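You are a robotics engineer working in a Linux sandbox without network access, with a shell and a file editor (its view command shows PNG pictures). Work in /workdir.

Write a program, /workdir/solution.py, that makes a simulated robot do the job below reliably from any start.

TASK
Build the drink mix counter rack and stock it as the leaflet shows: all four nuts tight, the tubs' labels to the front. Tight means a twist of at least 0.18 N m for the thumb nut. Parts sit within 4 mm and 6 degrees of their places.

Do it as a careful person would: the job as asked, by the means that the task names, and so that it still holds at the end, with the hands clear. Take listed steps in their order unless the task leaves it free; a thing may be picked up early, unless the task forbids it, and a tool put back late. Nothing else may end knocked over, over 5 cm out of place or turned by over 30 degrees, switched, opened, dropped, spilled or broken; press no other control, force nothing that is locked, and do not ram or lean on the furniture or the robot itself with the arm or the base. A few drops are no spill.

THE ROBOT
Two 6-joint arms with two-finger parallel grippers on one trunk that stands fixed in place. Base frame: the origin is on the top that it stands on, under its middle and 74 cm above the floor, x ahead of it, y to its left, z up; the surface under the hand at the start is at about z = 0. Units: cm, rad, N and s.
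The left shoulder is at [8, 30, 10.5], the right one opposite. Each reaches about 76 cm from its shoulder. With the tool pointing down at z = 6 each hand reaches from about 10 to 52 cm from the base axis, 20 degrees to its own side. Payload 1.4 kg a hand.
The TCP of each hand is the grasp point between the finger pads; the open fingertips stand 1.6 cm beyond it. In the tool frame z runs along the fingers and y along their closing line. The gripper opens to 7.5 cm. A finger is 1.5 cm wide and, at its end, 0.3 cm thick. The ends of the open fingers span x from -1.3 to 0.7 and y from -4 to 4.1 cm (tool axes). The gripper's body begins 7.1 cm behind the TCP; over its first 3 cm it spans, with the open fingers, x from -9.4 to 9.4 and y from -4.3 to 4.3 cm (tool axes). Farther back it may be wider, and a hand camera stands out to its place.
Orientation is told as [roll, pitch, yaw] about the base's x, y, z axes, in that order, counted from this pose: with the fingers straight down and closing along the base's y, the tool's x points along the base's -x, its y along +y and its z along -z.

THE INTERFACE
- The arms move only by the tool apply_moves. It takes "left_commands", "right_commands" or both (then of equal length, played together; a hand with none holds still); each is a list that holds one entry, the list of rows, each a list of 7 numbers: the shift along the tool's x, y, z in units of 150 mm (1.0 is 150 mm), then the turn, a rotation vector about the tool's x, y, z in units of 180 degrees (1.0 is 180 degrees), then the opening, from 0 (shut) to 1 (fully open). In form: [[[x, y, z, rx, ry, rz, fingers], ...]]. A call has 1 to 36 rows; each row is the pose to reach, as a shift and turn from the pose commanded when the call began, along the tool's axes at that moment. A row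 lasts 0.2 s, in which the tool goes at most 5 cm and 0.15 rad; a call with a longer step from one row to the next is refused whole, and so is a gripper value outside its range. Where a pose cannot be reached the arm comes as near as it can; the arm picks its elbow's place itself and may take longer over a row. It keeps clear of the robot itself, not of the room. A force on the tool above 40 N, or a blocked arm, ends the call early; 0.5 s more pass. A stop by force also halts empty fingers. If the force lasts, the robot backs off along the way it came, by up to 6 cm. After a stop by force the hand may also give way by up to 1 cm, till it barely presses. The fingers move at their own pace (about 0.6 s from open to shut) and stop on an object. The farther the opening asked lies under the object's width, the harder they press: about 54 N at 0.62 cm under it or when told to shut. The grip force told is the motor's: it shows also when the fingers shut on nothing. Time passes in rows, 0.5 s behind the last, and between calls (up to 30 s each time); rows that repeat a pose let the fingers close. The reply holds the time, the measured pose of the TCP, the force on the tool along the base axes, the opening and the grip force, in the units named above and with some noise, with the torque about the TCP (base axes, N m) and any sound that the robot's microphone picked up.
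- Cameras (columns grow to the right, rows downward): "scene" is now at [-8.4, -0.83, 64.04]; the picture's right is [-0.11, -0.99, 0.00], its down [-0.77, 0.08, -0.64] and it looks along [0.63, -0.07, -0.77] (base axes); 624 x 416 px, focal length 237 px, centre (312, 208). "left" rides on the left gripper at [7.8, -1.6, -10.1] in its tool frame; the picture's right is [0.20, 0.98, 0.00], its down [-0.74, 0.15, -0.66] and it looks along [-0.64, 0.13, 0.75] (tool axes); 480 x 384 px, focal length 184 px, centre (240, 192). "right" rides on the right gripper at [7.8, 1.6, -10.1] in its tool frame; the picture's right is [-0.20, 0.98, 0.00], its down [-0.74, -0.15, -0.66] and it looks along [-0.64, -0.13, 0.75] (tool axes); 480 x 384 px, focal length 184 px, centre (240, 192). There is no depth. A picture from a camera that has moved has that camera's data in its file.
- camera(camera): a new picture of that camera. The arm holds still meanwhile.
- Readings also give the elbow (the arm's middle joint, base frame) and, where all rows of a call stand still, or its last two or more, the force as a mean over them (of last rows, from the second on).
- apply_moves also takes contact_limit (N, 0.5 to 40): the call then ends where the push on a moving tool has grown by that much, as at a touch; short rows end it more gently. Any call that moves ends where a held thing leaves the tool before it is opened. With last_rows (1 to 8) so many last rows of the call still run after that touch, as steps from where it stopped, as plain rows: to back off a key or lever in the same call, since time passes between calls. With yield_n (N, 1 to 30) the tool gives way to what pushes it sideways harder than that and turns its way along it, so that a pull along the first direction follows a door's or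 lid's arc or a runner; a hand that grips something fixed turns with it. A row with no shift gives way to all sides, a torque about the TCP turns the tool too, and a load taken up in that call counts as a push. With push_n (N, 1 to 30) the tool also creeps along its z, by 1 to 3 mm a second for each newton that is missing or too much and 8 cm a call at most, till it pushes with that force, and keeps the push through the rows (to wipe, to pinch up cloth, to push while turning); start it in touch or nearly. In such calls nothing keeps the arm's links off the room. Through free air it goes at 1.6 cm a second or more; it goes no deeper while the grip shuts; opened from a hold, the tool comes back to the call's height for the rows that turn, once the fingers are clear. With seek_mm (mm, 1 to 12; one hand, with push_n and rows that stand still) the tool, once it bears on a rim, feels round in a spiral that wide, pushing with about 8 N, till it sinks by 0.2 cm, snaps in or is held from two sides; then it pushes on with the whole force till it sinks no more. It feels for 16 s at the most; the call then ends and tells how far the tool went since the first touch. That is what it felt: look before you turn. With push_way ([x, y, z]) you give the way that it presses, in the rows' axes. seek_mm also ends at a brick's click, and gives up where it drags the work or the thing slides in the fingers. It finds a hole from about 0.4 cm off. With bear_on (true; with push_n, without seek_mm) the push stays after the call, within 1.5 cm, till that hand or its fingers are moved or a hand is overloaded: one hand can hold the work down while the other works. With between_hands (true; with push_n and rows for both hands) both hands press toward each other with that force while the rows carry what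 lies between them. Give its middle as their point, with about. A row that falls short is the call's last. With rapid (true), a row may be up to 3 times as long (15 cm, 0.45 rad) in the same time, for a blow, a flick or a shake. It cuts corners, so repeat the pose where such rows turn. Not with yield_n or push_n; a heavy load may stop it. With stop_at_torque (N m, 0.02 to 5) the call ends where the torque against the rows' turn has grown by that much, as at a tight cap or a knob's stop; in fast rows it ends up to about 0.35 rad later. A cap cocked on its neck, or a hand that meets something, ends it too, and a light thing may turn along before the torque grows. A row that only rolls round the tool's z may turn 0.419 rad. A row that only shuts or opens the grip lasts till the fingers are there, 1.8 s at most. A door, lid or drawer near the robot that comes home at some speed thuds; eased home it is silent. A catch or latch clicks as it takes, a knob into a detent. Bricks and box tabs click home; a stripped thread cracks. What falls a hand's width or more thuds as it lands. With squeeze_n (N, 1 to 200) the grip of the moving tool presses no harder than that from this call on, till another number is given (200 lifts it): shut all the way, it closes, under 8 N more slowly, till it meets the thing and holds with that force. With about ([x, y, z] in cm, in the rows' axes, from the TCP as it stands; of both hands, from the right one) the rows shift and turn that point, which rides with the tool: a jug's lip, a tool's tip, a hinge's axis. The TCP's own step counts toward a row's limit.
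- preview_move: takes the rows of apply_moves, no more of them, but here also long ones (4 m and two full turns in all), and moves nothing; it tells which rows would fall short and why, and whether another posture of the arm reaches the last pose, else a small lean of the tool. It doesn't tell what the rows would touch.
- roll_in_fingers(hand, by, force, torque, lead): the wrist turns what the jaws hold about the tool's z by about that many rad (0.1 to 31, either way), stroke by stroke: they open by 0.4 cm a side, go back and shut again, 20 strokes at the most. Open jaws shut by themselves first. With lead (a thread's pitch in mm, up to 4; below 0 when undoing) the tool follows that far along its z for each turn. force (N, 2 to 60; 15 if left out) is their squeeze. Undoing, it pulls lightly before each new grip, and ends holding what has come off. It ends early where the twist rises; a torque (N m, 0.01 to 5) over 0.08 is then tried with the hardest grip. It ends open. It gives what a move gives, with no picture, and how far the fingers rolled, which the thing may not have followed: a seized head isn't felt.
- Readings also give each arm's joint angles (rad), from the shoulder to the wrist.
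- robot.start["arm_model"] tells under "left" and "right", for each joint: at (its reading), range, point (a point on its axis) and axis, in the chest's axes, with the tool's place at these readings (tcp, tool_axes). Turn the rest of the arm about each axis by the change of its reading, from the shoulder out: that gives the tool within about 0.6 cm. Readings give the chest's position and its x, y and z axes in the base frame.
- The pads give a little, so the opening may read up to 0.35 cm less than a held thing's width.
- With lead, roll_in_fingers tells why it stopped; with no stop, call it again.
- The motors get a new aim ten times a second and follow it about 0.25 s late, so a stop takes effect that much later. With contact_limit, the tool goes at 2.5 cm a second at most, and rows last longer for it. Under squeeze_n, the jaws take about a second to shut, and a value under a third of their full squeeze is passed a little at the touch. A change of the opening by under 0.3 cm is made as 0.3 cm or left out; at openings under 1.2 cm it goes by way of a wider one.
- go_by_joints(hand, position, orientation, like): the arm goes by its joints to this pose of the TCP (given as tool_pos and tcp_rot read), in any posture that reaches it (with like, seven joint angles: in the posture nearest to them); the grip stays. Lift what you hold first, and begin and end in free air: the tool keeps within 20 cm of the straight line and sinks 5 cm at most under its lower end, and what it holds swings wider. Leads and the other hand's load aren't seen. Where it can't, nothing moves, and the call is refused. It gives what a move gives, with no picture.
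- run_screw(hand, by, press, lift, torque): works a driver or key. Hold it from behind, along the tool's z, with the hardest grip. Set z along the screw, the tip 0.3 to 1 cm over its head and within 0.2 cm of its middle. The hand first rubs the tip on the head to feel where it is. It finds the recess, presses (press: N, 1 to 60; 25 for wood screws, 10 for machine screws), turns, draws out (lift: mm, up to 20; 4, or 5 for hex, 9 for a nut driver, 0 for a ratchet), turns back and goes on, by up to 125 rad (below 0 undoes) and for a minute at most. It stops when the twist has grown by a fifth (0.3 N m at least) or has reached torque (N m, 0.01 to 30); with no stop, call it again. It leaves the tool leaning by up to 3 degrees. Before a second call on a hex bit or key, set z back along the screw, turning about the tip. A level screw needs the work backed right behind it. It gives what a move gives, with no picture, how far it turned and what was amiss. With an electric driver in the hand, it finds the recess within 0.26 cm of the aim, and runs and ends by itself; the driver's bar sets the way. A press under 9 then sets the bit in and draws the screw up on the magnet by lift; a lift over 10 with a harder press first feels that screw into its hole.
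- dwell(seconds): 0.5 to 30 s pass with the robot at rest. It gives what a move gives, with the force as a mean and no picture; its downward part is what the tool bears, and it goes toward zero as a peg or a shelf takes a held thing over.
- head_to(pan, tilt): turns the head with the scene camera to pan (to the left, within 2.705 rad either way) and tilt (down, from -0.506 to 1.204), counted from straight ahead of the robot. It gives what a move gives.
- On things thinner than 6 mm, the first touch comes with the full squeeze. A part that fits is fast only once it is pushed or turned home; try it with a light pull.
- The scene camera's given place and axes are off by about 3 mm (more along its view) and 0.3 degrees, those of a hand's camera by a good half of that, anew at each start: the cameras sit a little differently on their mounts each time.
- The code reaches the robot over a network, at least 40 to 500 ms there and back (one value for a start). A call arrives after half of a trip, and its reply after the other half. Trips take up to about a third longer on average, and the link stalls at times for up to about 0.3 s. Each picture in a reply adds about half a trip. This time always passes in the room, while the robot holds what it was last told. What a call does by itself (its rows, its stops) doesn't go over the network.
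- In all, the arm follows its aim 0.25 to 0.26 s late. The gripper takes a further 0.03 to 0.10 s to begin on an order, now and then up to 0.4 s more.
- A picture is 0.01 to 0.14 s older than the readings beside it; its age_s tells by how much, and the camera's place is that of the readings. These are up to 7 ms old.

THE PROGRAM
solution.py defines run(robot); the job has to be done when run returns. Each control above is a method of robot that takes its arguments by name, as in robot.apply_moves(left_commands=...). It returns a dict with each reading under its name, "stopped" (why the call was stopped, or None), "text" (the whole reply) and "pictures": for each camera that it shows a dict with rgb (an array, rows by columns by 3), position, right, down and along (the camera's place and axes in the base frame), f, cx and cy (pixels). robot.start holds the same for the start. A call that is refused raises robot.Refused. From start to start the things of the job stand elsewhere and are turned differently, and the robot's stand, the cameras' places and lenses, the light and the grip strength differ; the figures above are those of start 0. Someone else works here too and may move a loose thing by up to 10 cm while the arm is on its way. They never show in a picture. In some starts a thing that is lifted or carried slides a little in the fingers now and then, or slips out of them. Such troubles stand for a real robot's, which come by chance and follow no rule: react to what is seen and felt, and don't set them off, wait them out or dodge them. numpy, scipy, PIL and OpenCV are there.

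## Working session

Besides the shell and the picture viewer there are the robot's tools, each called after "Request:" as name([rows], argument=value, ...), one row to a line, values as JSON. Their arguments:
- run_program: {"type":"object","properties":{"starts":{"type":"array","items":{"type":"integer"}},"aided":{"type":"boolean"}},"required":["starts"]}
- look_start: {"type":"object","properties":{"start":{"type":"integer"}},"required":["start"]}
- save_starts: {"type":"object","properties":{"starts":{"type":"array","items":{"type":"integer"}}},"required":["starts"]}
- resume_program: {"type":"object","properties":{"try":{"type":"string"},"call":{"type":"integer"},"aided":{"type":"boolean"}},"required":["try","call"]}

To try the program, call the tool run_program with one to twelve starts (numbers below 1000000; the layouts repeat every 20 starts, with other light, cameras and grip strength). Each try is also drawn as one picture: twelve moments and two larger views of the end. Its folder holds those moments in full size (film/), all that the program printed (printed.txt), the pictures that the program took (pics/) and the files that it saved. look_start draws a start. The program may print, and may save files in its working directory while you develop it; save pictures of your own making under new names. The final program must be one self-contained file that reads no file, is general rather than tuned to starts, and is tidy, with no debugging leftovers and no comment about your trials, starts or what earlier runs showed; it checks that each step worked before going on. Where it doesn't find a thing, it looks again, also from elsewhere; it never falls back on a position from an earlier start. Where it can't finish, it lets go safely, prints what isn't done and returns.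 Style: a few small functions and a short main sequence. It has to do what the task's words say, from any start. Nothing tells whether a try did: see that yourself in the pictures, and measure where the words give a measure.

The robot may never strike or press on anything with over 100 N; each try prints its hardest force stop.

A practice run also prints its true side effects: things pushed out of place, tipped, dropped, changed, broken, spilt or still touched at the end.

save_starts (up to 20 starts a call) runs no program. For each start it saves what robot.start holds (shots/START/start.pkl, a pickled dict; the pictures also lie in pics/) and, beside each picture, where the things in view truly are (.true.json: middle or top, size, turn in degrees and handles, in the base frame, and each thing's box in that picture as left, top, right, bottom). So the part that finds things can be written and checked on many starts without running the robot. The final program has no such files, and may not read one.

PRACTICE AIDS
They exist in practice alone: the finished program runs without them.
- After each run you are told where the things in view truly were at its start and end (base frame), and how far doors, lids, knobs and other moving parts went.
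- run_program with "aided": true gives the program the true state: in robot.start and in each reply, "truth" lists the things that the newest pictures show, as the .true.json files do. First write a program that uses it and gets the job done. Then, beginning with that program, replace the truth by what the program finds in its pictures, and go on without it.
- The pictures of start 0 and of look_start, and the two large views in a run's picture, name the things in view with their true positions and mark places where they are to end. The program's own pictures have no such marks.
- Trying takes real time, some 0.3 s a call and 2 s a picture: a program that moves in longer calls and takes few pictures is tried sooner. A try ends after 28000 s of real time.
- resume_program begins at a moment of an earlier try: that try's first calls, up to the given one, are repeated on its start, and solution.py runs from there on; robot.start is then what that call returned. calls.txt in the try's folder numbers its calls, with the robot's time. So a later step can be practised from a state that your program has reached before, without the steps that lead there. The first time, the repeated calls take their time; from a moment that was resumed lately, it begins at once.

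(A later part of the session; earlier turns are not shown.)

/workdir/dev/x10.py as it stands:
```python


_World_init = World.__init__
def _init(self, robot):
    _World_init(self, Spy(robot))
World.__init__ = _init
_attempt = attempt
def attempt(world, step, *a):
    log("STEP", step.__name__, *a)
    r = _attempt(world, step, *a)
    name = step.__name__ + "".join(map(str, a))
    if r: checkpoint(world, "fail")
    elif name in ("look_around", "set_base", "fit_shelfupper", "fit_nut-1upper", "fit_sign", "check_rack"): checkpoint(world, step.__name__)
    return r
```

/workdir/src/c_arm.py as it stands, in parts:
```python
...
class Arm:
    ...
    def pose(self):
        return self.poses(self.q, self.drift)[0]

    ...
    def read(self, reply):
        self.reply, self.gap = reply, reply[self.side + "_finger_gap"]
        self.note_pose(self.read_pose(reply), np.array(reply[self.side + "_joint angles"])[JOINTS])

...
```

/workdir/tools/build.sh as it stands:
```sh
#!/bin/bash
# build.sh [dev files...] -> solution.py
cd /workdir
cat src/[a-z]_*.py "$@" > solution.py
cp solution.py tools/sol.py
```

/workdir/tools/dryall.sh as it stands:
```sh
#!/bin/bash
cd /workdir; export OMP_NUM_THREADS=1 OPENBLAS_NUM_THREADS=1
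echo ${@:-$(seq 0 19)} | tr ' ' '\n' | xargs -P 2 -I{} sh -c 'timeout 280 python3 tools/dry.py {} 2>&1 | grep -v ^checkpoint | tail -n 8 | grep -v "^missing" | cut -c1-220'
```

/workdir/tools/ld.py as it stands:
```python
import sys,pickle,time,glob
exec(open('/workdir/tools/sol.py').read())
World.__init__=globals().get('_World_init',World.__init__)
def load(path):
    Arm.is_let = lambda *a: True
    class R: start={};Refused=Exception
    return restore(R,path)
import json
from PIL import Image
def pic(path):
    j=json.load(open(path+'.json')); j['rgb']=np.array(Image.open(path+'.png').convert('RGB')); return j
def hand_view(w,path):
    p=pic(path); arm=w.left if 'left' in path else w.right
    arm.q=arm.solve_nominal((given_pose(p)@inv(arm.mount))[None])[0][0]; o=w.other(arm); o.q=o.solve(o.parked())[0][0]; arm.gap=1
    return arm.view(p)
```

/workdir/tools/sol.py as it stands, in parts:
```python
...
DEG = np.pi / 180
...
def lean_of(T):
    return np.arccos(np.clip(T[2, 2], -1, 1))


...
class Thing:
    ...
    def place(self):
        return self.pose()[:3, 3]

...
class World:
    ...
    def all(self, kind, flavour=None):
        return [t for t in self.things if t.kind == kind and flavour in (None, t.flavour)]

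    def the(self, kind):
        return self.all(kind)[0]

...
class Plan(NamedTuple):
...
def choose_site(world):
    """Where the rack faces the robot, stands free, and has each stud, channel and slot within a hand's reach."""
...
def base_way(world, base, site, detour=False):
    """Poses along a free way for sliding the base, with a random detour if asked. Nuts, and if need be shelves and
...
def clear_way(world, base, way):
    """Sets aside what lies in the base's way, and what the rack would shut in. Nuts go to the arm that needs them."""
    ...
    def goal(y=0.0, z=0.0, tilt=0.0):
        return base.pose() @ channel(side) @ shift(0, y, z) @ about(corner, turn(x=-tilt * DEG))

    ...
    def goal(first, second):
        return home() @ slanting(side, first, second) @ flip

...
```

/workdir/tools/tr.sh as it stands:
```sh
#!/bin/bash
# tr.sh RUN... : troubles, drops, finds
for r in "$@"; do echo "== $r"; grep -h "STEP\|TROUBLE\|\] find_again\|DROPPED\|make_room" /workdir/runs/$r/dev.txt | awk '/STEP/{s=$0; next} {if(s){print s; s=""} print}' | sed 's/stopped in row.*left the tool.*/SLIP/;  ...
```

```bash
cd /workdir; cat > tools/t83.py <<'E'
exec(open('/workdir/tools/ld.py').read())
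log=lambda *a:print(*a)
w=load('/workdir/runs/050_start2113/state_fail.pkl')
base=w.the('base')
print([(t.place().round(1),round(lean_of(t.pose())/DEG)) for t in w.all('nut')], base.place())
def move_on_table(w,plan):
    print('MOVE',plan.thing,plan.cost,plan.arm and plan.arm.side,plan.goal[:3,3],round(lean_of(plan.goal)/DEG)); plan.thing.mean=plan.goal
site=choose_site(w); way=base_way(w,base,site); clear_way(w,base,way)
E
python3 tools/t83.py; SEED=3 timeout 500 tools/dryall.sh 0 3 5 8 10 13 16 18
```

```text
[(array([16.1, 20.2,  0. ]), 0), (array([29.6, 19.5,  0. ]), 0), (array([28.2,  4.7,  2.5]), 180), (array([19.6, 36.3, -0. ]), 0)] [23.15  3.63 -0.02]
choose_site
   plan site [ 21.    1.5 -90. ] 60 16.0 6.0 0 True
  -> [21.    1.5  -1.57]
MOVE nut 4.65380991016988 right [ 38.   -10.29   1.5 ] 180
MOVE nut 4.469350287707874 right [ 42.   -30.29   0.  ] 0
MOVE nut 1.5576151585100964 left [26.   31.71  0.  ] 0
0 cpu 60 rows 954s [19. -3.] -90 semmmD 60 7.0 2.6 0 True fr fr sh sh nu:0/80 nu:0/55 nu:0/50 nu:0/60 si st st st st st st ch wi
   3 ['lower', 0] TROUBLE no viewpoint
   3 ['lower', -1] TROUBLE no viewpoint
3 cpu 61 rows 973s [20. -1.] -90 semmmmD 70 9.0 3.1 0 True fr fr sh sh nu:0/85 nu:0/95 nu:0/50 nu:0/55 si st st st st! st st! ch wi
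8 cpu 62 rows 989s [21. -6.] -99 semmmmD 60 13.0 1.5 0 True fr fr sh sh nu:0/85 nu:0/100 nu:0/50 nu:0/55 si st st st st st st ch wi
   5 ['lower', 1] TROUBLE no viewpoint
5 cpu 68 rows 1069s [21. -6.] -100 semmmmDDD 60 10.0 1.1 0 True fr fr sh sh nu:0/85 nu:0/100 nu:0/55 nu:0/50 si st st stm st st! st ch wi
10 cpu 54 rows 942s [21.  3.] -90 semDD 60 15.0 4.7 0 True fr fr sh sh nu:0/85 nu:0/75 nu:0/55 nu:0/45 si st st stm st st st ch wi
   13 ['lower', -1] TROUBLE no viewpoint
13 cpu 54 rows 915s [20.  5.] -79 semmmDD 60 17.0 3.1 0 True fr fr sh sh nu:0/80 nu:0/80 nu:0/50 nu:0/55 si st st st st st st! ch wi
   16 ['lower', -1] TROUBLE no viewpoint
16 cpu 61 rows 936s [21. -1.] -89 semmD 60 12.0 3.5 0 True fr fr sh sh nu:0/95 nu:0/95 nu:0/50 nu:0/55 si st st stm st st st! ch wi
18 cpu 57 rows 958s [21. -1.] -90 semmD 60 12.0 4.4 0 True fr fr sh sh nu:0/80 nu:0/95 nu:0/50 nu:0/55 si st st stm st st st ch wi
```

```bash
cd /workdir; tools/build.sh dev/dev.py dev/x10.py; cp -r src /tmp/src_051
```

```text
(no output)
```

Request:
run_program(starts=[5000,5001,5002,5003,5004,5005,5006,5007,5008,5009,5010,5011], aided=false)

```text
start 5000: the program ran to its end; ended at 2191 s after 1059 calls; force stops 0; side effects: none; picture: runs/051_start5000/film.png
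truly, at the start (base frame, cm): counter rack base middle [30.5, -19.2, 1.3], turned -87.0 degrees; side frame middle [42.7, 11.4, 10.7], turned -98.0 degrees; side frame middle [42.0, 6.2, 10.7], turned -98.0 degrees; header sign middle [43.4, 16.5, 4.6], turned -8.0 degrees; small shelf middle [33.6, -38.0, 0.9], turned 0.0 degrees; orange drink mix tub middle [45.5, -4.6, 3.1], turned -54.0 degrees; orange drink mix tub middle [49.0, -29.0, 3.1], turned -50.0 degrees; orange drink mix tub middle [50.5, -36.5, 3.1], turned -105.0 degrees; small shelf middle [31.1, -46.7, 0.9], turned 4.0 degrees; lemon drink mix tub middle [48.9, -13.2, 3.1], turned -133.0 degrees; lemon drink mix tub middle [49.7, -20.4, 3.1], turned -77.0 degrees; lemon drink mix tub middle [49.5, -49.1, 3.1], turned 76.0 degrees; thumb nut middle [17.5, 16.0, 0.8], turned -64.0 degrees; thumb nut middle [26.5, 8.9, 0.8], turned -77.0 degrees; thumb nut middle [18.0, 2.3, 0.8], turned -60.0 degrees; thumb nut middle [28.7, -2.2, 0.8], turned -77.0 degrees
truly, at the end (base frame, cm): counter rack base middle [19.7, 2.7, 1.3], turned -90.0 degrees; side frame middle [20.0, 13.4, 10.7], turned -90.0 degrees; side frame middle [20.0, -8.0, 10.7], turned -90.0 degrees; header sign middle [27.6, 2.8, 20.0], turned -90.0 degrees; small shelf middle [22.6, 2.6, 12.1], turned 90.0 degrees; orange drink mix tub middle [15.1, 2.8, 8.1], turned -89.0 degrees; orange drink mix tub middle [15.1, 8.0, 8.1], turned -89.0 degrees; orange drink mix tub middle [15.1, -2.7, 8.1], turned -88.0 degrees; small shelf middle [15.3, 2.8, 5.5], turned 90.0 degrees; lemon drink mix tub middle [22.7, 2.7, 14.7], turned -90.0 degrees; lemon drink mix tub middle [22.6, -2.6, 14.7], turned -88.0 degrees; lemon drink mix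 tub middle [22.7, 8.1, 14.7], turned -90.0 degrees; thumb nut middle [22.6, 13.4, 12.3], turned -140.0 degrees; thumb nut middle [15.2, 13.4, 5.7], turned -114.0 degrees; thumb nut middle [22.6, -8.0, 12.3], turned 85.0 degrees; thumb nut middle [15.2, -8.0, 5.7], turned -136.0 degrees
checkpoint look_around 38 117.9
A trouble in set_base: the nut was not at its place.
checkpoint set_base 157 355.6
checkpoint fit_shelf 318 624.8
checkpoint fit_nut 744 1564.7
checkpoint fit_sign 793 1632.3
A trouble in stock: the lemon tub does not sit right.
checkpoint check_rack 1059 2190.9

start 5001: the program ran to its end; ended at 2243 s after 1239 calls; force stops 0; side effects: none; picture: runs/051_start5001/film.png
truly, at the start (base frame, cm): counter rack base middle [32.7, -8.0, 1.3], turned -90.0 degrees; side frame middle [40.7, 16.3, 10.7], turned -93.0 degrees; side frame middle [40.4, 11.1, 10.7], turned -93.0 degrees; header sign middle [41.0, 21.5, 4.6], turned -3.0 degrees; small shelf middle [30.5, -31.2, 0.9], turned 180.0 degrees; orange drink mix tub middle [47.9, 3.6, 3.1], turned -64.0 degrees; orange drink mix tub middle [49.4, -20.2, 3.1], turned -22.0 degrees; orange drink mix tub middle [50.4, -27.5, 3.1], turned -32.0 degrees; small shelf middle [31.8, -40.3, 0.9], turned 1.0 degrees; lemon drink mix tub middle [48.8, -4.5, 3.1], turned -130.0 degrees; lemon drink mix tub middle [48.6, -12.4, 3.1], turned -82.0 degrees; lemon drink mix tub middle [58.1, -32.2, 3.1], turned 16.0 degrees; thumb nut middle [11.8, 22.2, 0.8], turned -57.0 degrees; thumb nut middle [19.5, 21.7, 0.8], turned 104.0 degrees; thumb nut middle [26.6, 13.5, 0.8], turned -74.0 degrees; thumb nut middle [11.2, -0.6, 0.8], turned -172.0 degrees
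truly, at the end (base frame, cm): counter rack base middle [18.1, 1.9, 1.3], turned -91.0 degrees; side frame middle [18.5, 12.6, 10.7], turned -91.0 degrees; side frame middle [18.3, -8.8, 10.7], turned -91.0 degrees; header sign middle [26.0, 1.9, 20.0], turned -91.0 degrees; small shelf middle [13.6, 1.9, 5.5], turned -91.0 degrees; orange drink mix tub middle [13.5, 1.9, 8.1], turned -92.0 degrees; orange drink mix tub middle [13.7, -3.2, 8.1], turned -92.0 degrees; orange drink mix tub middle [13.7, 7.1, 8.1], turned -89.0 degrees; small shelf middle [21.0, 1.8, 12.1], turned 90.0 degrees; lemon drink mix tub middle [21.0, 1.8, 14.7], turned -91.0 degrees; lemon drink mix tub middle [20.9, -3.5, 14.7], turned -94.0 degrees; lemon drink mix tub middle [21.2, 7.1, 14.7], turned -90.0 degrees; thumb nut middle [20.9, -8.8, 12.3], turned 97.0 degrees; thumb nut middle [13.7, 12.7, 5.7], turned -59.0 degrees; thumb nut middle [13.5, -8.7, 5.7], turned -106.0 degrees; thumb nut middle [21.1, 12.6, 12.3], turned 131.0 degrees
checkpoint look_around 38 110.7
checkpoint set_base 122 242.2
checkpoint fit_shelf 276 480.3
A trouble in fit_nut: the right arm was stopped on its way: stopped in row 10 (right hand): the held thing left the tool; the commanded pose is now the measured one.
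checkpoint fit_nut 803 1482.5
checkpoint fit_sign 851 1539.0
A trouble in stock: the orange tub does not sit right.
A trouble in stock: the orange tub does not sit right.
checkpoint check_rack 1239 2243.3

start 5002: the program ran to its end; ended at 2471 s after 1150 calls; force stops 0; side effects: none; picture: runs/051_start5002/film.png
truly, at the start (base frame, cm): counter rack base middle [27.9, -20.9, 1.3], turned 8.0 degrees; side frame middle [41.8, 9.4, 10.7], turned -97.0 degrees; side frame middle [41.2, 4.2, 10.7], turned -97.0 degrees; header sign middle [42.5, 14.5, 4.6], turned -7.0 degrees; small shelf middle [33.7, -38.4, 0.9], turned -5.0 degrees; orange drink mix tub middle [40.5, -5.0, 3.1], turned -83.0 degrees; orange drink mix tub middle [47.9, -29.0, 3.1], turned -35.0 degrees; orange drink mix tub middle [53.7, -38.4, 3.1], turned -97.0 degrees; small shelf middle [24.1, -49.2, 0.9], turned -4.0 degrees; lemon drink mix tub middle [49.1, -8.7, 3.1], turned -124.0 degrees; lemon drink mix tub middle [49.8, -18.7, 3.1], turned -60.0 degrees; lemon drink mix tub middle [55.0, -48.1, 3.1], turned -29.0 degrees; thumb nut middle [22.1, 19.1, 0.8], turned -100.0 degrees; thumb nut middle [18.2, 4.6, 0.8], turned -83.0 degrees; thumb nut middle [18.7, -2.0, 0.8], turned -67.0 degrees; thumb nut middle [25.3, 1.2, 0.8], turned -165.0 degrees
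truly, at the end (base frame, cm): counter rack base middle [19.0, 0.1, 1.3], turned -89.0 degrees; side frame middle [19.0, 10.8, 10.7], turned -89.0 degrees; side frame middle [19.3, -10.5, 10.7], turned -89.0 degrees; header sign middle [26.8, 0.4, 20.0], turned -89.0 degrees; small shelf middle [14.4, 0.0, 5.5], turned 90.0 degrees; orange drink mix tub middle [14.5, 0.1, 8.1], turned -89.0 degrees; orange drink mix tub middle [14.5, -5.3, 8.1], turned -89.0 degrees; orange drink mix tub middle [14.3, 5.5, 8.1], turned -91.0 degrees; small shelf middle [21.7, 0.1, 12.1], turned 91.0 degrees; lemon drink mix tub middle [21.7, 0.1, 14.7], turned -87.0 degrees; lemon drink mix tub middle [21.9, -5.3, 14.7], turned -90.0 degrees; lemon drink mix tub middle [21.7, 5.4, 14.7], turned -89.0 degrees; thumb nut middle [14.2, 10.7, 5.7], turned 98.0 degrees; thumb nut middle [21.6, 10.8, 12.3], turned 50.0 degrees; thumb nut middle [21.9, -10.5, 12.3], turned 42.0 degrees; thumb nut middle [14.5, -10.6, 5.7], turned -11.0 degrees
checkpoint look_around 41 138.7
checkpoint set_base 163 383.3
checkpoint fit_shelf 351 722.3
checkpoint fit_nut 785 1719.4
checkpoint fit_sign 832 1788.8
A trouble in stock: the orange tub does not sit right.
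checkpoint check_rack 1150 2470.2

start 5003: the program ran to its end; ended at 2241 s after 1141 calls; force stops 0; side effects: none; picture: runs/051_start5003/film.png
truly, at the start (base frame, cm): counter rack base middle [28.5, -19.1, 1.3], turned -85.0 degrees; side frame middle [43.1, 6.6, 10.7], turned -97.0 degrees; side frame middle [42.5, 1.5, 10.7], turned -97.0 degrees; header sign middle [43.8, 11.8, 4.6], turned -7.0 degrees; small shelf middle [25.5, -38.2, 0.9], turned -2.0 degrees; orange drink mix tub middle [48.0, -6.5, 3.1], turned -65.0 degrees; orange drink mix tub middle [50.0, -29.1, 3.1], turned -48.0 degrees; orange drink mix tub middle [45.3, -36.9, 3.1], turned -96.0 degrees; small shelf middle [33.2, -47.2, 0.9], turned 3.0 degrees; lemon drink mix tub middle [48.0, -14.0, 3.1], turned -130.0 degrees; lemon drink mix tub middle [50.7, -21.0, 3.1], turned -84.0 degrees; thumb nut middle [22.2, 16.0, 0.8], turned -91.0 degrees; thumb nut middle [20.4, 4.6, 0.8], turned 175.0 degrees; thumb nut middle [12.9, -1.8, 0.8], turned -93.0 degrees; thumb nut middle [22.8, -2.0, 0.8], turned -117.0 degrees; green spray bottle middle [28.9, 48.2, 5.9], turned -90.0 degrees
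truly, at the end (base frame, cm): counter rack base middle [19.8, -2.0, 1.3], turned -90.0 degrees; side frame middle [20.0, 8.6, 10.7], turned -90.0 degrees; side frame middle [20.0, -12.7, 10.7], turned -90.0 degrees; header sign middle [27.6, -2.1, 20.0], turned 90.0 degrees; small shelf middle [15.1, -2.1, 5.5], turned 90.0 degrees; orange drink mix tub middle [15.1, -2.0, 8.1], turned -90.0 degrees; orange drink mix tub middle [15.4, 3.3, 8.1], turned -90.0 degrees; orange drink mix tub middle [15.3, -7.4, 8.1], turned -90.0 degrees; small shelf middle [22.6, -2.1, 12.1], turned 90.0 degrees; lemon drink mix tub middle [22.6, -2.1, 14.7], turned -92.0 degrees; lemon drink mix tub middle [22.6, -7.5, 14.7], turned -93.0 degrees; lemon drink mix tub middle [22.7, 3.4, 14.7], turned -93.0 degrees; thumb nut middle [15.2, 8.7, 5.7], turned 126.0 degrees; thumb nut middle [22.6, 8.6, 12.3], turned 75.0 degrees; thumb nut middle [15.2, -12.7, 5.7], turned 58.0 degrees; thumb nut middle [22.6, -12.7, 12.3], turned -53.0 degrees
checkpoint look_around 38 119.4
checkpoint set_base 130 292.7
checkpoint fit_shelf 295 579.2
checkpoint fit_nut 734 1509.6
checkpoint fit_sign 813 1617.3
checkpoint check_rack 1141 2240.2

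start 5004: the program ran to its end; ended at 1864 s after 986 calls; force stops 0; side effects: none; picture: runs/051_start5004/film.png
truly, at the start (base frame, cm): counter rack base middle [23.3, -13.6, 1.3], turned -88.0 degrees; side frame middle [36.3, 14.1, 10.7], turned -98.0 degrees; side frame middle [35.5, 8.9, 10.7], turned -98.0 degrees; header sign middle [37.0, 19.2, 4.6], turned -8.0 degrees; small shelf middle [26.0, -33.2, 0.9], turned -2.0 degrees; orange drink mix tub middle [41.9, 1.2, 3.1], turned -76.0 degrees; orange drink mix tub middle [43.3, -24.6, 3.1], turned -71.0 degrees; orange drink mix tub middle [43.0, -32.8, 3.1], turned -88.0 degrees; small shelf middle [28.8, -41.7, 0.9], turned -1.0 degrees; lemon drink mix tub middle [40.0, -9.3, 3.1], turned -128.0 degrees; lemon drink mix tub middle [46.5, -16.7, 3.1], turned -91.0 degrees; lemon drink mix tub middle [45.9, -42.7, 3.1], turned 150.0 degrees; thumb nut middle [14.2, 17.5, 0.8], turned -146.0 degrees; thumb nut middle [12.9, 8.7, 0.8], turned -61.0 degrees; thumb nut middle [21.1, 9.8, 0.8], turned -106.0 degrees; thumb nut middle [18.7, 2.6, 0.8], turned -77.0 degrees
truly, at the end (base frame, cm): counter rack base middle [17.5, -4.4, 1.3], turned -99.0 degrees; side frame middle [19.6, 6.1, 10.7], turned -99.0 degrees; side frame middle [16.1, -14.9, 10.7], turned -99.0 degrees; header sign middle [25.3, -5.5, 20.0], turned -99.0 degrees; small shelf middle [20.4, -4.9, 12.1], turned 80.0 degrees; orange drink mix tub middle [12.4, -8.8, 8.1], turned -100.0 degrees; orange drink mix tub middle [13.9, 1.7, 8.1], turned -98.0 degrees; orange drink mix tub middle [12.8, -3.8, 8.1], turned -98.0 degrees; small shelf middle [13.0, -3.7, 5.5], turned 81.0 degrees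; lemon drink mix tub middle [21.3, 0.5, 14.7], turned -97.0 degrees; lemon drink mix tub middle [19.6, -10.2, 14.7], turned -101.0 degrees; lemon drink mix tub middle [20.4, -4.8, 14.7], turned -98.0 degrees; thumb nut middle [14.8, 6.9, 5.7], turned 153.0 degrees; thumb nut middle [11.4, -14.1, 5.7], turned 69.0 degrees; thumb nut middle [22.1, 5.7, 12.3], turned 117.0 degrees; thumb nut middle [18.7, -15.3, 12.3], turned -24.0 degrees
checkpoint look_around 39 114.3
checkpoint set_base 124 251.8
checkpoint fit_shelf 279 516.2
checkpoint fit_nut 687 1351.5
checkpoint fit_sign 743 1410.3
checkpoint check_rack 986 1864.1

start 5005: the program ran to its end; ended at 2869 s after 1307 calls; force stops 0; side effects: none; picture: runs/051_start5005/film.png
truly, at the start (base frame, cm): counter rack base middle [26.1, -13.4, 1.3], turned 97.0 degrees; side frame middle [36.5, 14.3, 10.7], turned -85.0 degrees; side frame middle [36.9, 9.1, 10.7], turned -85.0 degrees; header sign middle [36.1, 19.4, 4.6], turned 5.0 degrees; small shelf middle [26.4, -32.5, 0.9], turned 1.0 degrees; orange drink mix tub middle [43.7, -1.8, 3.1], turned -79.0 degrees; orange drink mix tub middle [42.7, -24.3, 3.1], turned -23.0 degrees; orange drink mix tub middle [44.7, -31.4, 3.1], turned -101.0 degrees; small shelf middle [22.6, -41.7, 0.9], turned 6.0 degrees; lemon drink mix tub middle [41.8, -9.1, 3.1], turned -132.0 degrees; lemon drink mix tub middle [45.1, -16.6, 3.1], turned -89.0 degrees; lemon drink mix tub middle [50.6, -40.8, 3.1], turned -65.0 degrees; thumb nut middle [15.6, 22.3, 0.8], turned -78.0 degrees; thumb nut middle [11.1, 10.6, 0.8], turned -70.0 degrees; thumb nut middle [7.0, 4.9, 0.8], turned -92.0 degrees; thumb nut middle [8.9, -0.6, 0.8], turned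 -66.0 degrees
truly, at the end (base frame, cm): counter rack base middle [23.9, -7.2, 1.3], turned -102.0 degrees; side frame middle [26.2, 3.2, 10.7], turned -102.0 degrees; side frame middle [22.0, -17.7, 10.7], turned -102.0 degrees; header sign middle [31.6, -8.7, 20.0], turned -101.0 degrees; small shelf middle [19.4, -6.4, 5.5], turned 78.0 degrees; orange drink mix tub middle [18.5, -11.7, 8.1], turned -101.0 degrees; orange drink mix tub middle [20.7, -1.0, 8.1], turned -100.0 degrees; orange drink mix tub middle [19.5, -6.5, 8.1], turned -102.0 degrees; small shelf middle [26.6, -7.8, 12.1], turned 79.0 degrees; lemon drink mix tub middle [25.5, -13.0, 14.7], turned -99.0 degrees; lemon drink mix tub middle [26.6, -7.8, 14.7], turned -102.0 degrees; lemon drink mix tub middle [27.7, -2.6, 14.7], turned -101.0 degrees; thumb nut middle [24.6, -18.2, 12.3], turned 151.0 degrees; thumb nut middle [28.8, 2.7, 12.3], turned -143.0 degrees; thumb nut middle [21.5, 4.2, 5.7], turned -23.0 degrees; thumb nut middle [17.3, -16.8, 5.7], turned -141.0 degrees
checkpoint look_around 47 169.1
checkpoint set_base 270 646.4
checkpoint fit_shelf 440 981.1
A trouble in fit_nut: the fingers do not get round the nut.
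A trouble in fit_nut: a nut does not show on its stud.
checkpoint fit_nut 962 2125.8
checkpoint fit_sign 1026 2231.8
checkpoint check_rack 1307 2868.3

start 5006: the program ran to its end; ended at 2124 s after 1224 calls; force stops 0; side effects: none; picture: runs/051_start5006/film.png
truly, at the start (base frame, cm): counter rack base middle [33.3, 3.3, 1.3], turned -91.0 degrees; side frame middle [40.0, 30.6, 10.7], turned -99.0 degrees; side frame middle [39.2, 25.5, 10.7], turned -99.0 degrees; header sign middle [40.8, 35.8, 4.6], turned -9.0 degrees; small shelf middle [23.7, -14.7, 0.9], turned -4.0 degrees; orange drink mix tub middle [48.8, 15.3, 3.1], turned -55.0 degrees; orange drink mix tub middle [48.7, -9.1, 3.1], turned -21.0 degrees; orange drink mix tub middle [42.6, -20.1, 3.1], turned -88.0 degrees; small shelf middle [34.2, -29.1, 0.9], turned 6.0 degrees; lemon drink mix tub middle [49.5, 7.0, 3.1], turned -137.0 degrees; lemon drink mix tub middle [47.4, -0.2, 3.1], turned -81.0 degrees; lemon drink mix tub middle [55.7, -23.6, 3.1], turned -84.0 degrees; thumb nut middle [24.0, 39.2, 0.8], turned 31.0 degrees; thumb nut middle [12.8, 21.9, 0.8], turned -78.0 degrees; thumb nut middle [19.9, 12.9, 0.8], turned -62.0 degrees; thumb nut middle [13.3, 6.5, 0.8], turned 49.0 degrees
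truly, at the end (base frame, cm): counter rack base middle [20.2, 4.7, 1.3], turned -90.0 degrees; side frame middle [20.5, 15.4, 10.7], turned -90.0 degrees; side frame middle [20.5, -6.0, 10.7], turned -90.0 degrees; header sign middle [28.0, 4.8, 20.0], turned -90.0 degrees; small shelf middle [15.7, 4.8, 5.5], turned 90.0 degrees; orange drink mix tub middle [15.6, 4.7, 8.1], turned -89.0 degrees; orange drink mix tub middle [15.7, 10.2, 8.1], turned -91.0 degrees; orange drink mix tub middle [15.6, -0.8, 8.1], turned -89.0 degrees; small shelf middle [23.0, 4.6, 12.1], turned 90.0 degrees; lemon drink mix tub middle [22.9, -0.8, 14.7], turned -89.0 degrees; lemon drink mix tub middle [23.0, 4.6, 14.7], turned -90.0 degrees; lemon drink mix tub middle [23.1, 10.2, 14.7], turned -91.0 degrees; thumb nut middle [23.1, 15.4, 12.3], turned -103.0 degrees; thumb nut middle [15.7, 15.4, 5.7], turned -171.0 degrees; thumb nut middle [23.1, -6.0, 12.3], turned -53.0 degrees; thumb nut middle [15.7, -6.0, 5.7], turned -162.0 degrees
checkpoint look_around 39 112.5
checkpoint set_base 165 293.0
checkpoint fit_shelf 324 538.9
checkpoint fit_nut 795 1402.7
checkpoint fit_sign 852 1462.6
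A trouble in stock: the lemon tub does not sit right.
A trouble in stock: the lemon tub does not sit right.
A trouble in stock: the orange tub does not sit right.
checkpoint check_rack 1224 2123.6

start 5007: the program ran to its end; ended at 2254 s after 1216 calls; force stops 0; side effects: none; picture: runs/051_start5007/film.png
truly, at the start (base frame, cm): counter rack base middle [28.5, -14.0, 1.3], turned -86.0 degrees; side frame middle [42.6, 10.2, 10.7], turned -91.0 degrees; side frame middle [42.5, 5.0, 10.7], turned -91.0 degrees; header sign middle [42.6, 15.4, 4.6], turned -1.0 degrees; small shelf middle [28.5, -32.5, 0.9], turned 2.0 degrees; orange drink mix tub middle [49.7, -1.5, 3.1], turned -66.0 degrees; orange drink mix tub middle [45.2, -24.1, 3.1], turned 2.0 degrees; orange drink mix tub middle [48.2, -32.5, 3.1], turned -12.0 degrees; small shelf middle [32.5, -43.1, 0.9], turned -7.0 degrees; lemon drink mix tub middle [44.6, -8.8, 3.1], turned 42.0 degrees; lemon drink mix tub middle [45.6, -16.7, 3.1], turned -60.0 degrees; lemon drink mix tub middle [56.6, -42.1, 3.1], turned 64.0 degrees; thumb nut middle [34.5, 26.6, 0.8], turned 50.0 degrees; thumb nut middle [24.1, 14.9, 0.8], turned -101.0 degrees; thumb nut middle [18.4, 3.5, 0.8], turned -72.0 degrees; thumb nut middle [27.9, 2.3, 0.8], turned -78.0 degrees
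truly, at the end (base frame, cm): counter rack base middle [20.2, -2.9, 1.3], turned -90.0 degrees; side frame middle [20.5, 7.8, 10.7], turned -90.0 degrees; side frame middle [20.5, -13.5, 10.7], turned -90.0 degrees; header sign middle [28.1, -2.8, 20.0], turned -90.0 degrees; small shelf middle [15.7, -2.9, 5.5], turned 89.0 degrees; orange drink mix tub middle [15.6, -8.1, 8.1], turned -91.0 degrees; orange drink mix tub middle [15.7, -3.1, 8.1], turned -89.0 degrees; orange drink mix tub middle [15.7, 2.5, 8.1], turned -89.0 degrees; small shelf middle [23.0, -2.9, 12.1], turned 90.0 degrees; lemon drink mix tub middle [23.0, -8.2, 14.7], turned -88.0 degrees; lemon drink mix tub middle [23.1, -2.8, 14.7], turned -90.0 degrees; lemon drink mix tub middle [23.2, 2.6, 14.7], turned -91.0 degrees; thumb nut middle [23.1, 7.8, 12.3], turned 22.0 degrees; thumb nut middle [15.7, 7.8, 5.7], turned 110.0 degrees; thumb nut middle [15.7, -13.5, 5.7], turned -56.0 degrees; thumb nut middle [23.1, -13.5, 12.3], turned 160.0 degrees
checkpoint look_around 41 123.4
checkpoint set_base 122 260.2
checkpoint fit_shelf 307 563.9
A trouble in fit_nut: the nut does not go in.
checkpoint fit_nut 862 1585.5
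checkpoint fit_sign 909 1644.2
A trouble in stock: the fingers do not get round the lemon tub.
A trouble in stock: the orange tub was not at its place.
checkpoint check_rack 1216 2253.8

start 5008: the program ran to its end; ended at 2643 s after 1226 calls; force stops 0; side effects: none; picture: runs/051_start5008/film.png
truly, at the start (base frame, cm): counter rack base middle [26.7, -13.6, 1.3], turned -84.0 degrees; side frame middle [36.9, 14.1, 10.7], turned -89.0 degrees; side frame middle [37.0, 8.9, 10.7], turned -89.0 degrees; header sign middle [36.9, 19.3, 4.6], turned 1.0 degrees; small shelf middle [26.8, -32.9, 0.9], turned 4.0 degrees; orange drink mix tub middle [45.4, 1.3, 3.1], turned -127.0 degrees; orange drink mix tub middle [45.5, -23.8, 3.1], turned -47.0 degrees; orange drink mix tub middle [45.5, -31.5, 3.1], turned -105.0 degrees; small shelf middle [23.6, -42.9, 0.9], turned 5.0 degrees; lemon drink mix tub middle [44.9, -8.2, 3.1], turned -124.0 degrees; lemon drink mix tub middle [42.2, -15.4, 3.1], turned -102.0 degrees; lemon drink mix tub middle [41.7, -42.7, 3.1], turned -52.0 degrees; thumb nut middle [13.5, 20.2, 0.8], turned -107.0 degrees; thumb nut middle [12.9, 5.9, 0.8], turned -107.0 degrees; thumb nut middle [7.5, 1.8, 0.8], turned -73.0 degrees; thumb nut middle [8.2, -7.8, 0.8], turned -3.0 degrees
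truly, at the end (base frame, cm): counter rack base middle [23.2, -7.9, 1.3], turned -101.0 degrees; side frame middle [25.5, 2.5, 10.7], turned -101.0 degrees; side frame middle [21.5, -18.4, 10.7], turned -101.0 degrees; header sign middle [30.9, -9.3, 20.0], turned -101.0 degrees; small shelf middle [25.9, -8.5, 12.1], turned 79.0 degrees; orange drink mix tub middle [17.6, -12.6, 8.1], turned -100.0 degrees; orange drink mix tub middle [19.8, -1.7, 8.1], turned -100.0 degrees; orange drink mix tub middle [18.7, -7.2, 8.1], turned -100.0 degrees; small shelf middle [18.8, -7.0, 5.5], turned 79.0 degrees; lemon drink mix tub middle [25.9, -8.4, 14.7], turned -100.0 degrees; lemon drink mix tub middle [25.1, -13.8, 14.7], turned -101.0 degrees; lemon drink mix tub middle [27.2, -3.2, 14.7], turned -99.0 degrees; thumb nut middle [28.1, 2.0, 12.3], turned 67.0 degrees; thumb nut middle [20.8, 3.4, 5.7], turned 62.0 degrees; thumb nut middle [16.8, -17.5, 5.7], turned 47.0 degrees; thumb nut middle [24.0, -18.9, 12.3], turned -109.0 degrees
checkpoint look_around 41 128.4
A trouble in set_base: the shelf has been moved.
checkpoint set_base 140 344.5
A trouble in fit_shelf: neither hand can take the shelf to its place.
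A trouble in fit_shelf: neither hand can take the shelf to its place.
A trouble in fit_shelf: neither hand can take the shelf to its place.
A trouble in fit_shelf: neither hand can take the shelf to its place.
checkpoint fit_shelf 390 905.2
checkpoint fit_nut 862 1904.2
checkpoint fit_sign 921 1998.0
A trouble in stock: the orange tub does not sit right.
checkpoint check_rack 1226 2642.5

start 5009: the program ran to its end; ended at 2333 s after 1297 calls; force stops 0; side effects: none; picture: runs/051_start5009/film.png
truly, at the start (base frame, cm): counter rack base middle [28.6, -8.6, 1.3], turned -88.0 degrees; side frame middle [41.8, 16.3, 10.7], turned -92.0 degrees; side frame middle [41.6, 11.1, 10.7], turned -92.0 degrees; header sign middle [42.0, 21.5, 4.6], turned -2.0 degrees; small shelf middle [31.3, -27.0, 0.9], turned 0.0 degrees; orange drink mix tub middle [43.5, 4.3, 3.1], turned -48.0 degrees; orange drink mix tub middle [44.4, -18.6, 3.1], turned -43.0 degrees; orange drink mix tub middle [50.1, -26.3, 3.1], turned -102.0 degrees; small shelf middle [29.1, -37.0, 0.9], turned -2.0 degrees; lemon drink mix tub middle [48.7, -3.5, 3.1], turned 23.0 degrees; lemon drink mix tub middle [49.1, -10.6, 3.1], turned -73.0 degrees; lemon drink mix tub middle [48.4, -37.8, 3.1], turned -73.0 degrees; thumb nut middle [19.4, 18.0, 0.8], turned -83.0 degrees; thumb nut middle [14.6, 10.7, 0.8], turned -64.0 degrees; thumb nut middle [28.0, 12.7, 0.8], turned -79.0 degrees; thumb nut middle [19.9, 10.8, 0.8], turned -68.0 degrees
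truly, at the end (base frame, cm): counter rack base middle [18.8, -0.3, 1.3], turned -90.0 degrees; side frame middle [19.0, 10.3, 10.7], turned -90.0 degrees; side frame middle [19.0, -11.0, 10.7], turned -90.0 degrees; header sign middle [26.6, -0.3, 20.0], turned -90.0 degrees; small shelf middle [14.2, -0.4, 5.5], turned 90.0 degrees; orange drink mix tub middle [14.2, -0.4, 8.1], turned -90.0 degrees; orange drink mix tub middle [14.2, 5.2, 8.1], turned -91.0 degrees; orange drink mix tub middle [14.3, -5.7, 8.1], turned -92.0 degrees; small shelf middle [21.7, -0.4, 12.1], turned 90.0 degrees; lemon drink mix tub middle [21.8, 4.9, 14.7], turned -90.0 degrees; lemon drink mix tub middle [21.7, -0.4, 14.7], turned -88.0 degrees; lemon drink mix tub middle [21.7, -5.7, 14.7], turned -92.0 degrees; thumb nut middle [14.2, 10.3, 5.7], turned 142.0 degrees; thumb nut middle [21.6, 10.3, 12.3], turned -155.0 degrees; thumb nut middle [21.6, -11.0, 12.3], turned -140.0 degrees; thumb nut middle [14.2, -11.0, 5.7], turned 9.0 degrees
checkpoint look_around 38 110.5
checkpoint set_base 132 253.7
checkpoint fit_shelf 281 499.7
checkpoint fit_nut 763 1420.0
checkpoint fit_sign 812 1475.6
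A trouble in stock: the lemon tub has been moved.
A trouble in stock: the right arm was stopped on its way: stopped in row 5 (right hand): the held thing left the tool; the commanded pose is now the measured one.
A trouble in stock: the orange tub does not sit right.
checkpoint check_rack 1297 2332.9

start 5010: the program ran to its end; ended at 1920 s after 1028 calls; force stops 0; side effects: none; picture: runs/051_start5010/film.png
truly, at the start (base frame, cm): counter rack base middle [25.3, 13.8, 1.3], turned 9.0 degrees; side frame middle [40.9, 41.8, 10.7], turned -98.0 degrees; side frame middle [40.2, 36.6, 10.7], turned -98.0 degrees; header sign middle [41.6, 47.0, 4.6], turned -8.0 degrees; small shelf middle [19.7, -6.0, 0.9], turned 5.0 degrees; orange drink mix tub middle [47.5, 26.6, 3.1], turned -77.0 degrees; orange drink mix tub middle [42.1, -4.4, 3.1], turned -5.0 degrees; orange drink mix tub middle [50.4, -5.2, 3.1], turned -110.0 degrees; small shelf middle [32.1, -15.8, 0.9], turned -1.0 degrees; lemon drink mix tub middle [50.3, 17.9, 3.1], turned -144.0 degrees; lemon drink mix tub middle [50.4, 5.3, 3.1], turned -53.0 degrees; lemon drink mix tub middle [57.1, -13.5, 3.1], turned -29.0 degrees; thumb nut middle [16.8, 42.1, 0.8], turned -58.0 degrees; thumb nut middle [21.9, 38.0, 0.8], turned -121.0 degrees; thumb nut middle [27.1, 36.9, 0.8], turned 77.0 degrees; thumb nut middle [26.3, 30.1, 0.8], turned -107.0 degrees
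truly, at the end (base frame, cm): counter rack base middle [21.3, 2.9, 1.3], turned -88.0 degrees; side frame middle [21.2, 13.6, 10.7], turned -88.0 degrees; side frame middle [21.9, -7.8, 10.7], turned -88.0 degrees; header sign middle [29.1, 3.3, 20.0], turned -88.0 degrees; small shelf middle [16.7, 2.7, 5.5], turned -89.0 degrees; orange drink mix tub middle [16.6, 2.7, 8.1], turned -88.0 degrees; orange drink mix tub middle [16.8, 8.2, 8.1], turned -87.0 degrees; orange drink mix tub middle [17.0, -2.5, 8.1], turned -90.0 degrees; small shelf middle [24.1, 2.9, 12.1], turned 92.0 degrees; lemon drink mix tub middle [24.4, -2.4, 14.7], turned -88.0 degrees; lemon drink mix tub middle [24.1, 2.9, 14.7], turned -88.0 degrees; lemon drink mix tub middle [23.9, 8.5, 14.7], turned -88.0 degrees; thumb nut middle [16.4, 13.4, 5.7], turned 127.0 degrees; thumb nut middle [17.1, -7.9, 5.7], turned 49.0 degrees; thumb nut middle [23.8, 13.7, 12.3], turned -116.0 degrees; thumb nut middle [24.5, -7.7, 12.3], turned 120.0 degrees
checkpoint look_around 52 140.1
checkpoint set_base 143 299.8
checkpoint fit_shelf 294 555.5
checkpoint fit_nut 736 1390.7
checkpoint fit_sign 780 1442.1
checkpoint check_rack 1028 1920.3

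start 5011: the program ran to its end; ended at 2128 s after 1135 calls; force stops 0; side effects: none; picture: runs/051_start5011/film.png
truly, at the start (base frame, cm): counter rack base middle [32.3, -12.7, 1.3], turned -88.0 degrees; side frame middle [41.4, 15.3, 10.7], turned -106.0 degrees; side frame middle [40.0, 10.3, 10.7], turned -106.0 degrees; header sign middle [42.9, 20.3, 4.6], turned -16.0 degrees; small shelf middle [26.0, -31.3, 0.9], turned -4.0 degrees; orange drink mix tub middle [48.9, -1.1, 3.1], turned -72.0 degrees; orange drink mix tub middle [47.0, -24.2, 3.1], turned -36.0 degrees; orange drink mix tub middle [50.0, -35.0, 3.1], turned -119.0 degrees; small shelf middle [30.6, -42.6, 0.9], turned 6.0 degrees; lemon drink mix tub middle [50.0, -9.3, 3.1], turned -129.0 degrees; lemon drink mix tub middle [49.2, -17.0, 3.1], turned -81.0 degrees; lemon drink mix tub middle [51.9, -44.6, 3.1], turned 113.0 degrees; thumb nut middle [21.8, 20.4, 0.8], turned -90.0 degrees; thumb nut middle [20.1, 4.8, 0.8], turned -112.0 degrees; thumb nut middle [14.0, 4.0, 0.8], turned -76.0 degrees; thumb nut middle [18.0, -8.2, 0.8], turned -100.0 degrees
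truly, at the end (base frame, cm): counter rack base middle [19.1, -2.9, 1.3], turned -90.0 degrees; side frame middle [19.4, 7.8, 10.7], turned -90.0 degrees; side frame middle [19.3, -13.6, 10.7], turned -90.0 degrees; header sign middle [27.0, -2.8, 20.0], turned -90.0 degrees; small shelf middle [14.6, -2.9, 5.5], turned 90.0 degrees; orange drink mix tub middle [14.6, -2.9, 8.1], turned -90.0 degrees; orange drink mix tub middle [14.7, 2.6, 8.1], turned -89.0 degrees; orange drink mix tub middle [14.5, -8.3, 8.1], turned -92.0 degrees; small shelf middle [21.9, -3.0, 12.1], turned 90.0 degrees; lemon drink mix tub middle [21.9, -2.8, 14.7], turned -89.0 degrees; lemon drink mix tub middle [22.2, 2.3, 14.7], turned -90.0 degrees; lemon drink mix tub middle [22.0, -8.4, 14.7], turned -91.0 degrees; thumb nut middle [22.0, 7.7, 12.3], turned 151.0 degrees; thumb nut middle [14.6, 7.8, 5.7], turned 131.0 degrees; thumb nut middle [21.9, -13.6, 12.3], turned 73.0 degrees; thumb nut middle [14.5, -13.6, 5.7], turned -125.0 degrees
checkpoint look_around 38 119.2
checkpoint set_base 134 287.1
checkpoint fit_shelf 291 552.7
A trouble in fit_nut: the nut does not go in.
checkpoint fit_nut 837 1564.3
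checkpoint fit_sign 884 1621.4
A trouble in stock: the fingers do not get round the lemon tub.
A trouble in stock: the fingers do not get round the orange tub.
checkpoint check_rack 1135 2127.3
```

```bash
cd /workdir; ls runs/051_start5003 | grep -v "^o[0-9]"; ls runs/051_start5003/film; tail -3 runs/051_start5003/calls.txt | cut -c1-200; tools/tr.sh 051_start50{00,01,05,06,07,08,09,11} | cut -c1-130
```

```text
calls.txt
dev.txt
film
film.png
moves.txt
pics
printed.txt
solution.py
state_check_rack.pkl
state_fit_nut.pkl
state_fit_shelf.pkl
state_fit_sign.pkl
state_look_around.pkl
state_set_base.pkl
00_0s.png
01_51s.png
02_119s.png
03_203s.png
04_317s.png
05_508s.png
06_790s.png
07_980s.png
08_1207s.png
09_1488s.png
10_1936s.png
11_2241s.png
1139 2235.7 s apply_moves
1140 2240.2 s apply_moves
1141 2240.4 s camera
== 051_start5000
[38 118s] STEP set_base
[94 238s] find_again nut@[18.16 16.36 0.01]
[100 251s] TROUBLE set_base the nut was not at its place 
[858 1762s] STEP stock upper -1
[910 1866s] TROUBLE stock the lemon tub does not sit right 
[1014 2061s] STEP stock lower -1
[1030 2103s] TROUBLE no viewpoint
== 051_start5001
[276 480s] STEP fit_nut 1 lower
[292 517s] TROUBLE fit_nut the right arm was stopped on its way: SLIP
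[293 518s] find_again nut@[ 12.33 -14.73 9.9 ]
[1024 1836s] STEP stock lower 1
[1060 1913s] TROUBLE no viewpoint
[1072 1935s] TROUBLE stock the orange tub does not sit right 
[1114 1997s] STEP stock lower -1
[1149 2071s] TROUBLE no viewpoint
[1172 2112s] TROUBLE stock the orange tub does not sit right 
== 051_start5005
[638 1426s] STEP fit_nut 1 upper
[648 1443s] TROUBLE fit_nut the fingers do not get round the nut 
[784 1732s] STEP fit_nut -1 upper
[922 2008s] TROUBLE fit_nut a nut does not show on its stud 
== 051_start5006
[887 1521s] STEP stock upper 1
[932 1622s] TROUBLE stock the lemon tub does not sit right 
[966 1691s] TROUBLE stock the lemon tub does not sit right 
[1109 1893s] STEP stock lower 1
[1127 1935s] TROUBLE no viewpoint
[1144 1963s] TROUBLE stock the orange tub does not sit right 
== 051_start5007
[520 1006s] STEP fit_nut 1 upper
[610 1109s] TROUBLE fit_nut the nut does not go in 
[942 1703s] STEP stock upper 1
[953 1734s] TROUBLE stock the fingers do not get round the lemon tub 
[1114 2017s] STEP stock lower 1
[1120 2041s] find_again orange tub@[49.61 -1.62 -0.07]
[1124 2049s] TROUBLE stock the orange tub was not at its place 
== 051_start5008
[41 128s] STEP set_base
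[44 138s] TROUBLE set_base the shelf has been moved 
[255 557s] STEP fit_shelf upper
[255 557s] make_room shelf@[ 20.76 -34.03 0. ]
[260 580s] TROUBLE fit_shelf neither hand can take the shelf to its place 
[260 580s] make_room shelf@[ 20.75 -34.03 0.01]
[285 656s] TROUBLE fit_shelf neither hand can take the shelf to its place 
[285 656s] make_room shelf@[ 20.76 -34.03 0.01]
[314 753s] TROUBLE fit_shelf neither hand can take the shelf to its place 
[314 753s] make_room shelf@[ 20.76 -34.03 0. ]
[335 808s] TROUBLE fit_shelf neither hand can take the shelf to its place 
[1096 2341s] STEP stock lower 1
[1136 2440s] TROUBLE stock the orange tub does not sit right 
== 051_start5009
[812 1476s] STEP stock upper 0
[819 1493s] TROUBLE stock the lemon tub has been moved 
[837 1535s] TROUBLE stock the right arm was stopped on its way: SLIP
[838 1536s] find_again lemon tub@[42.16 -9.84 8.15]
[987 1763s] STEP stock lower 0
[1030 1858s] TROUBLE stock the orange tub does not sit right 
== 051_start5011
[291 553s] STEP fit_nut 1 lower
[383 663s] TROUBLE fit_nut the nut does not go in 
[917 1686s] STEP stock upper 1
[929 1713s] TROUBLE stock the fingers do not get round the lemon tub 
[1034 1905s] STEP stock lower 1
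[1047 1939s] TROUBLE stock the fingers do not get round the orange tub 
```

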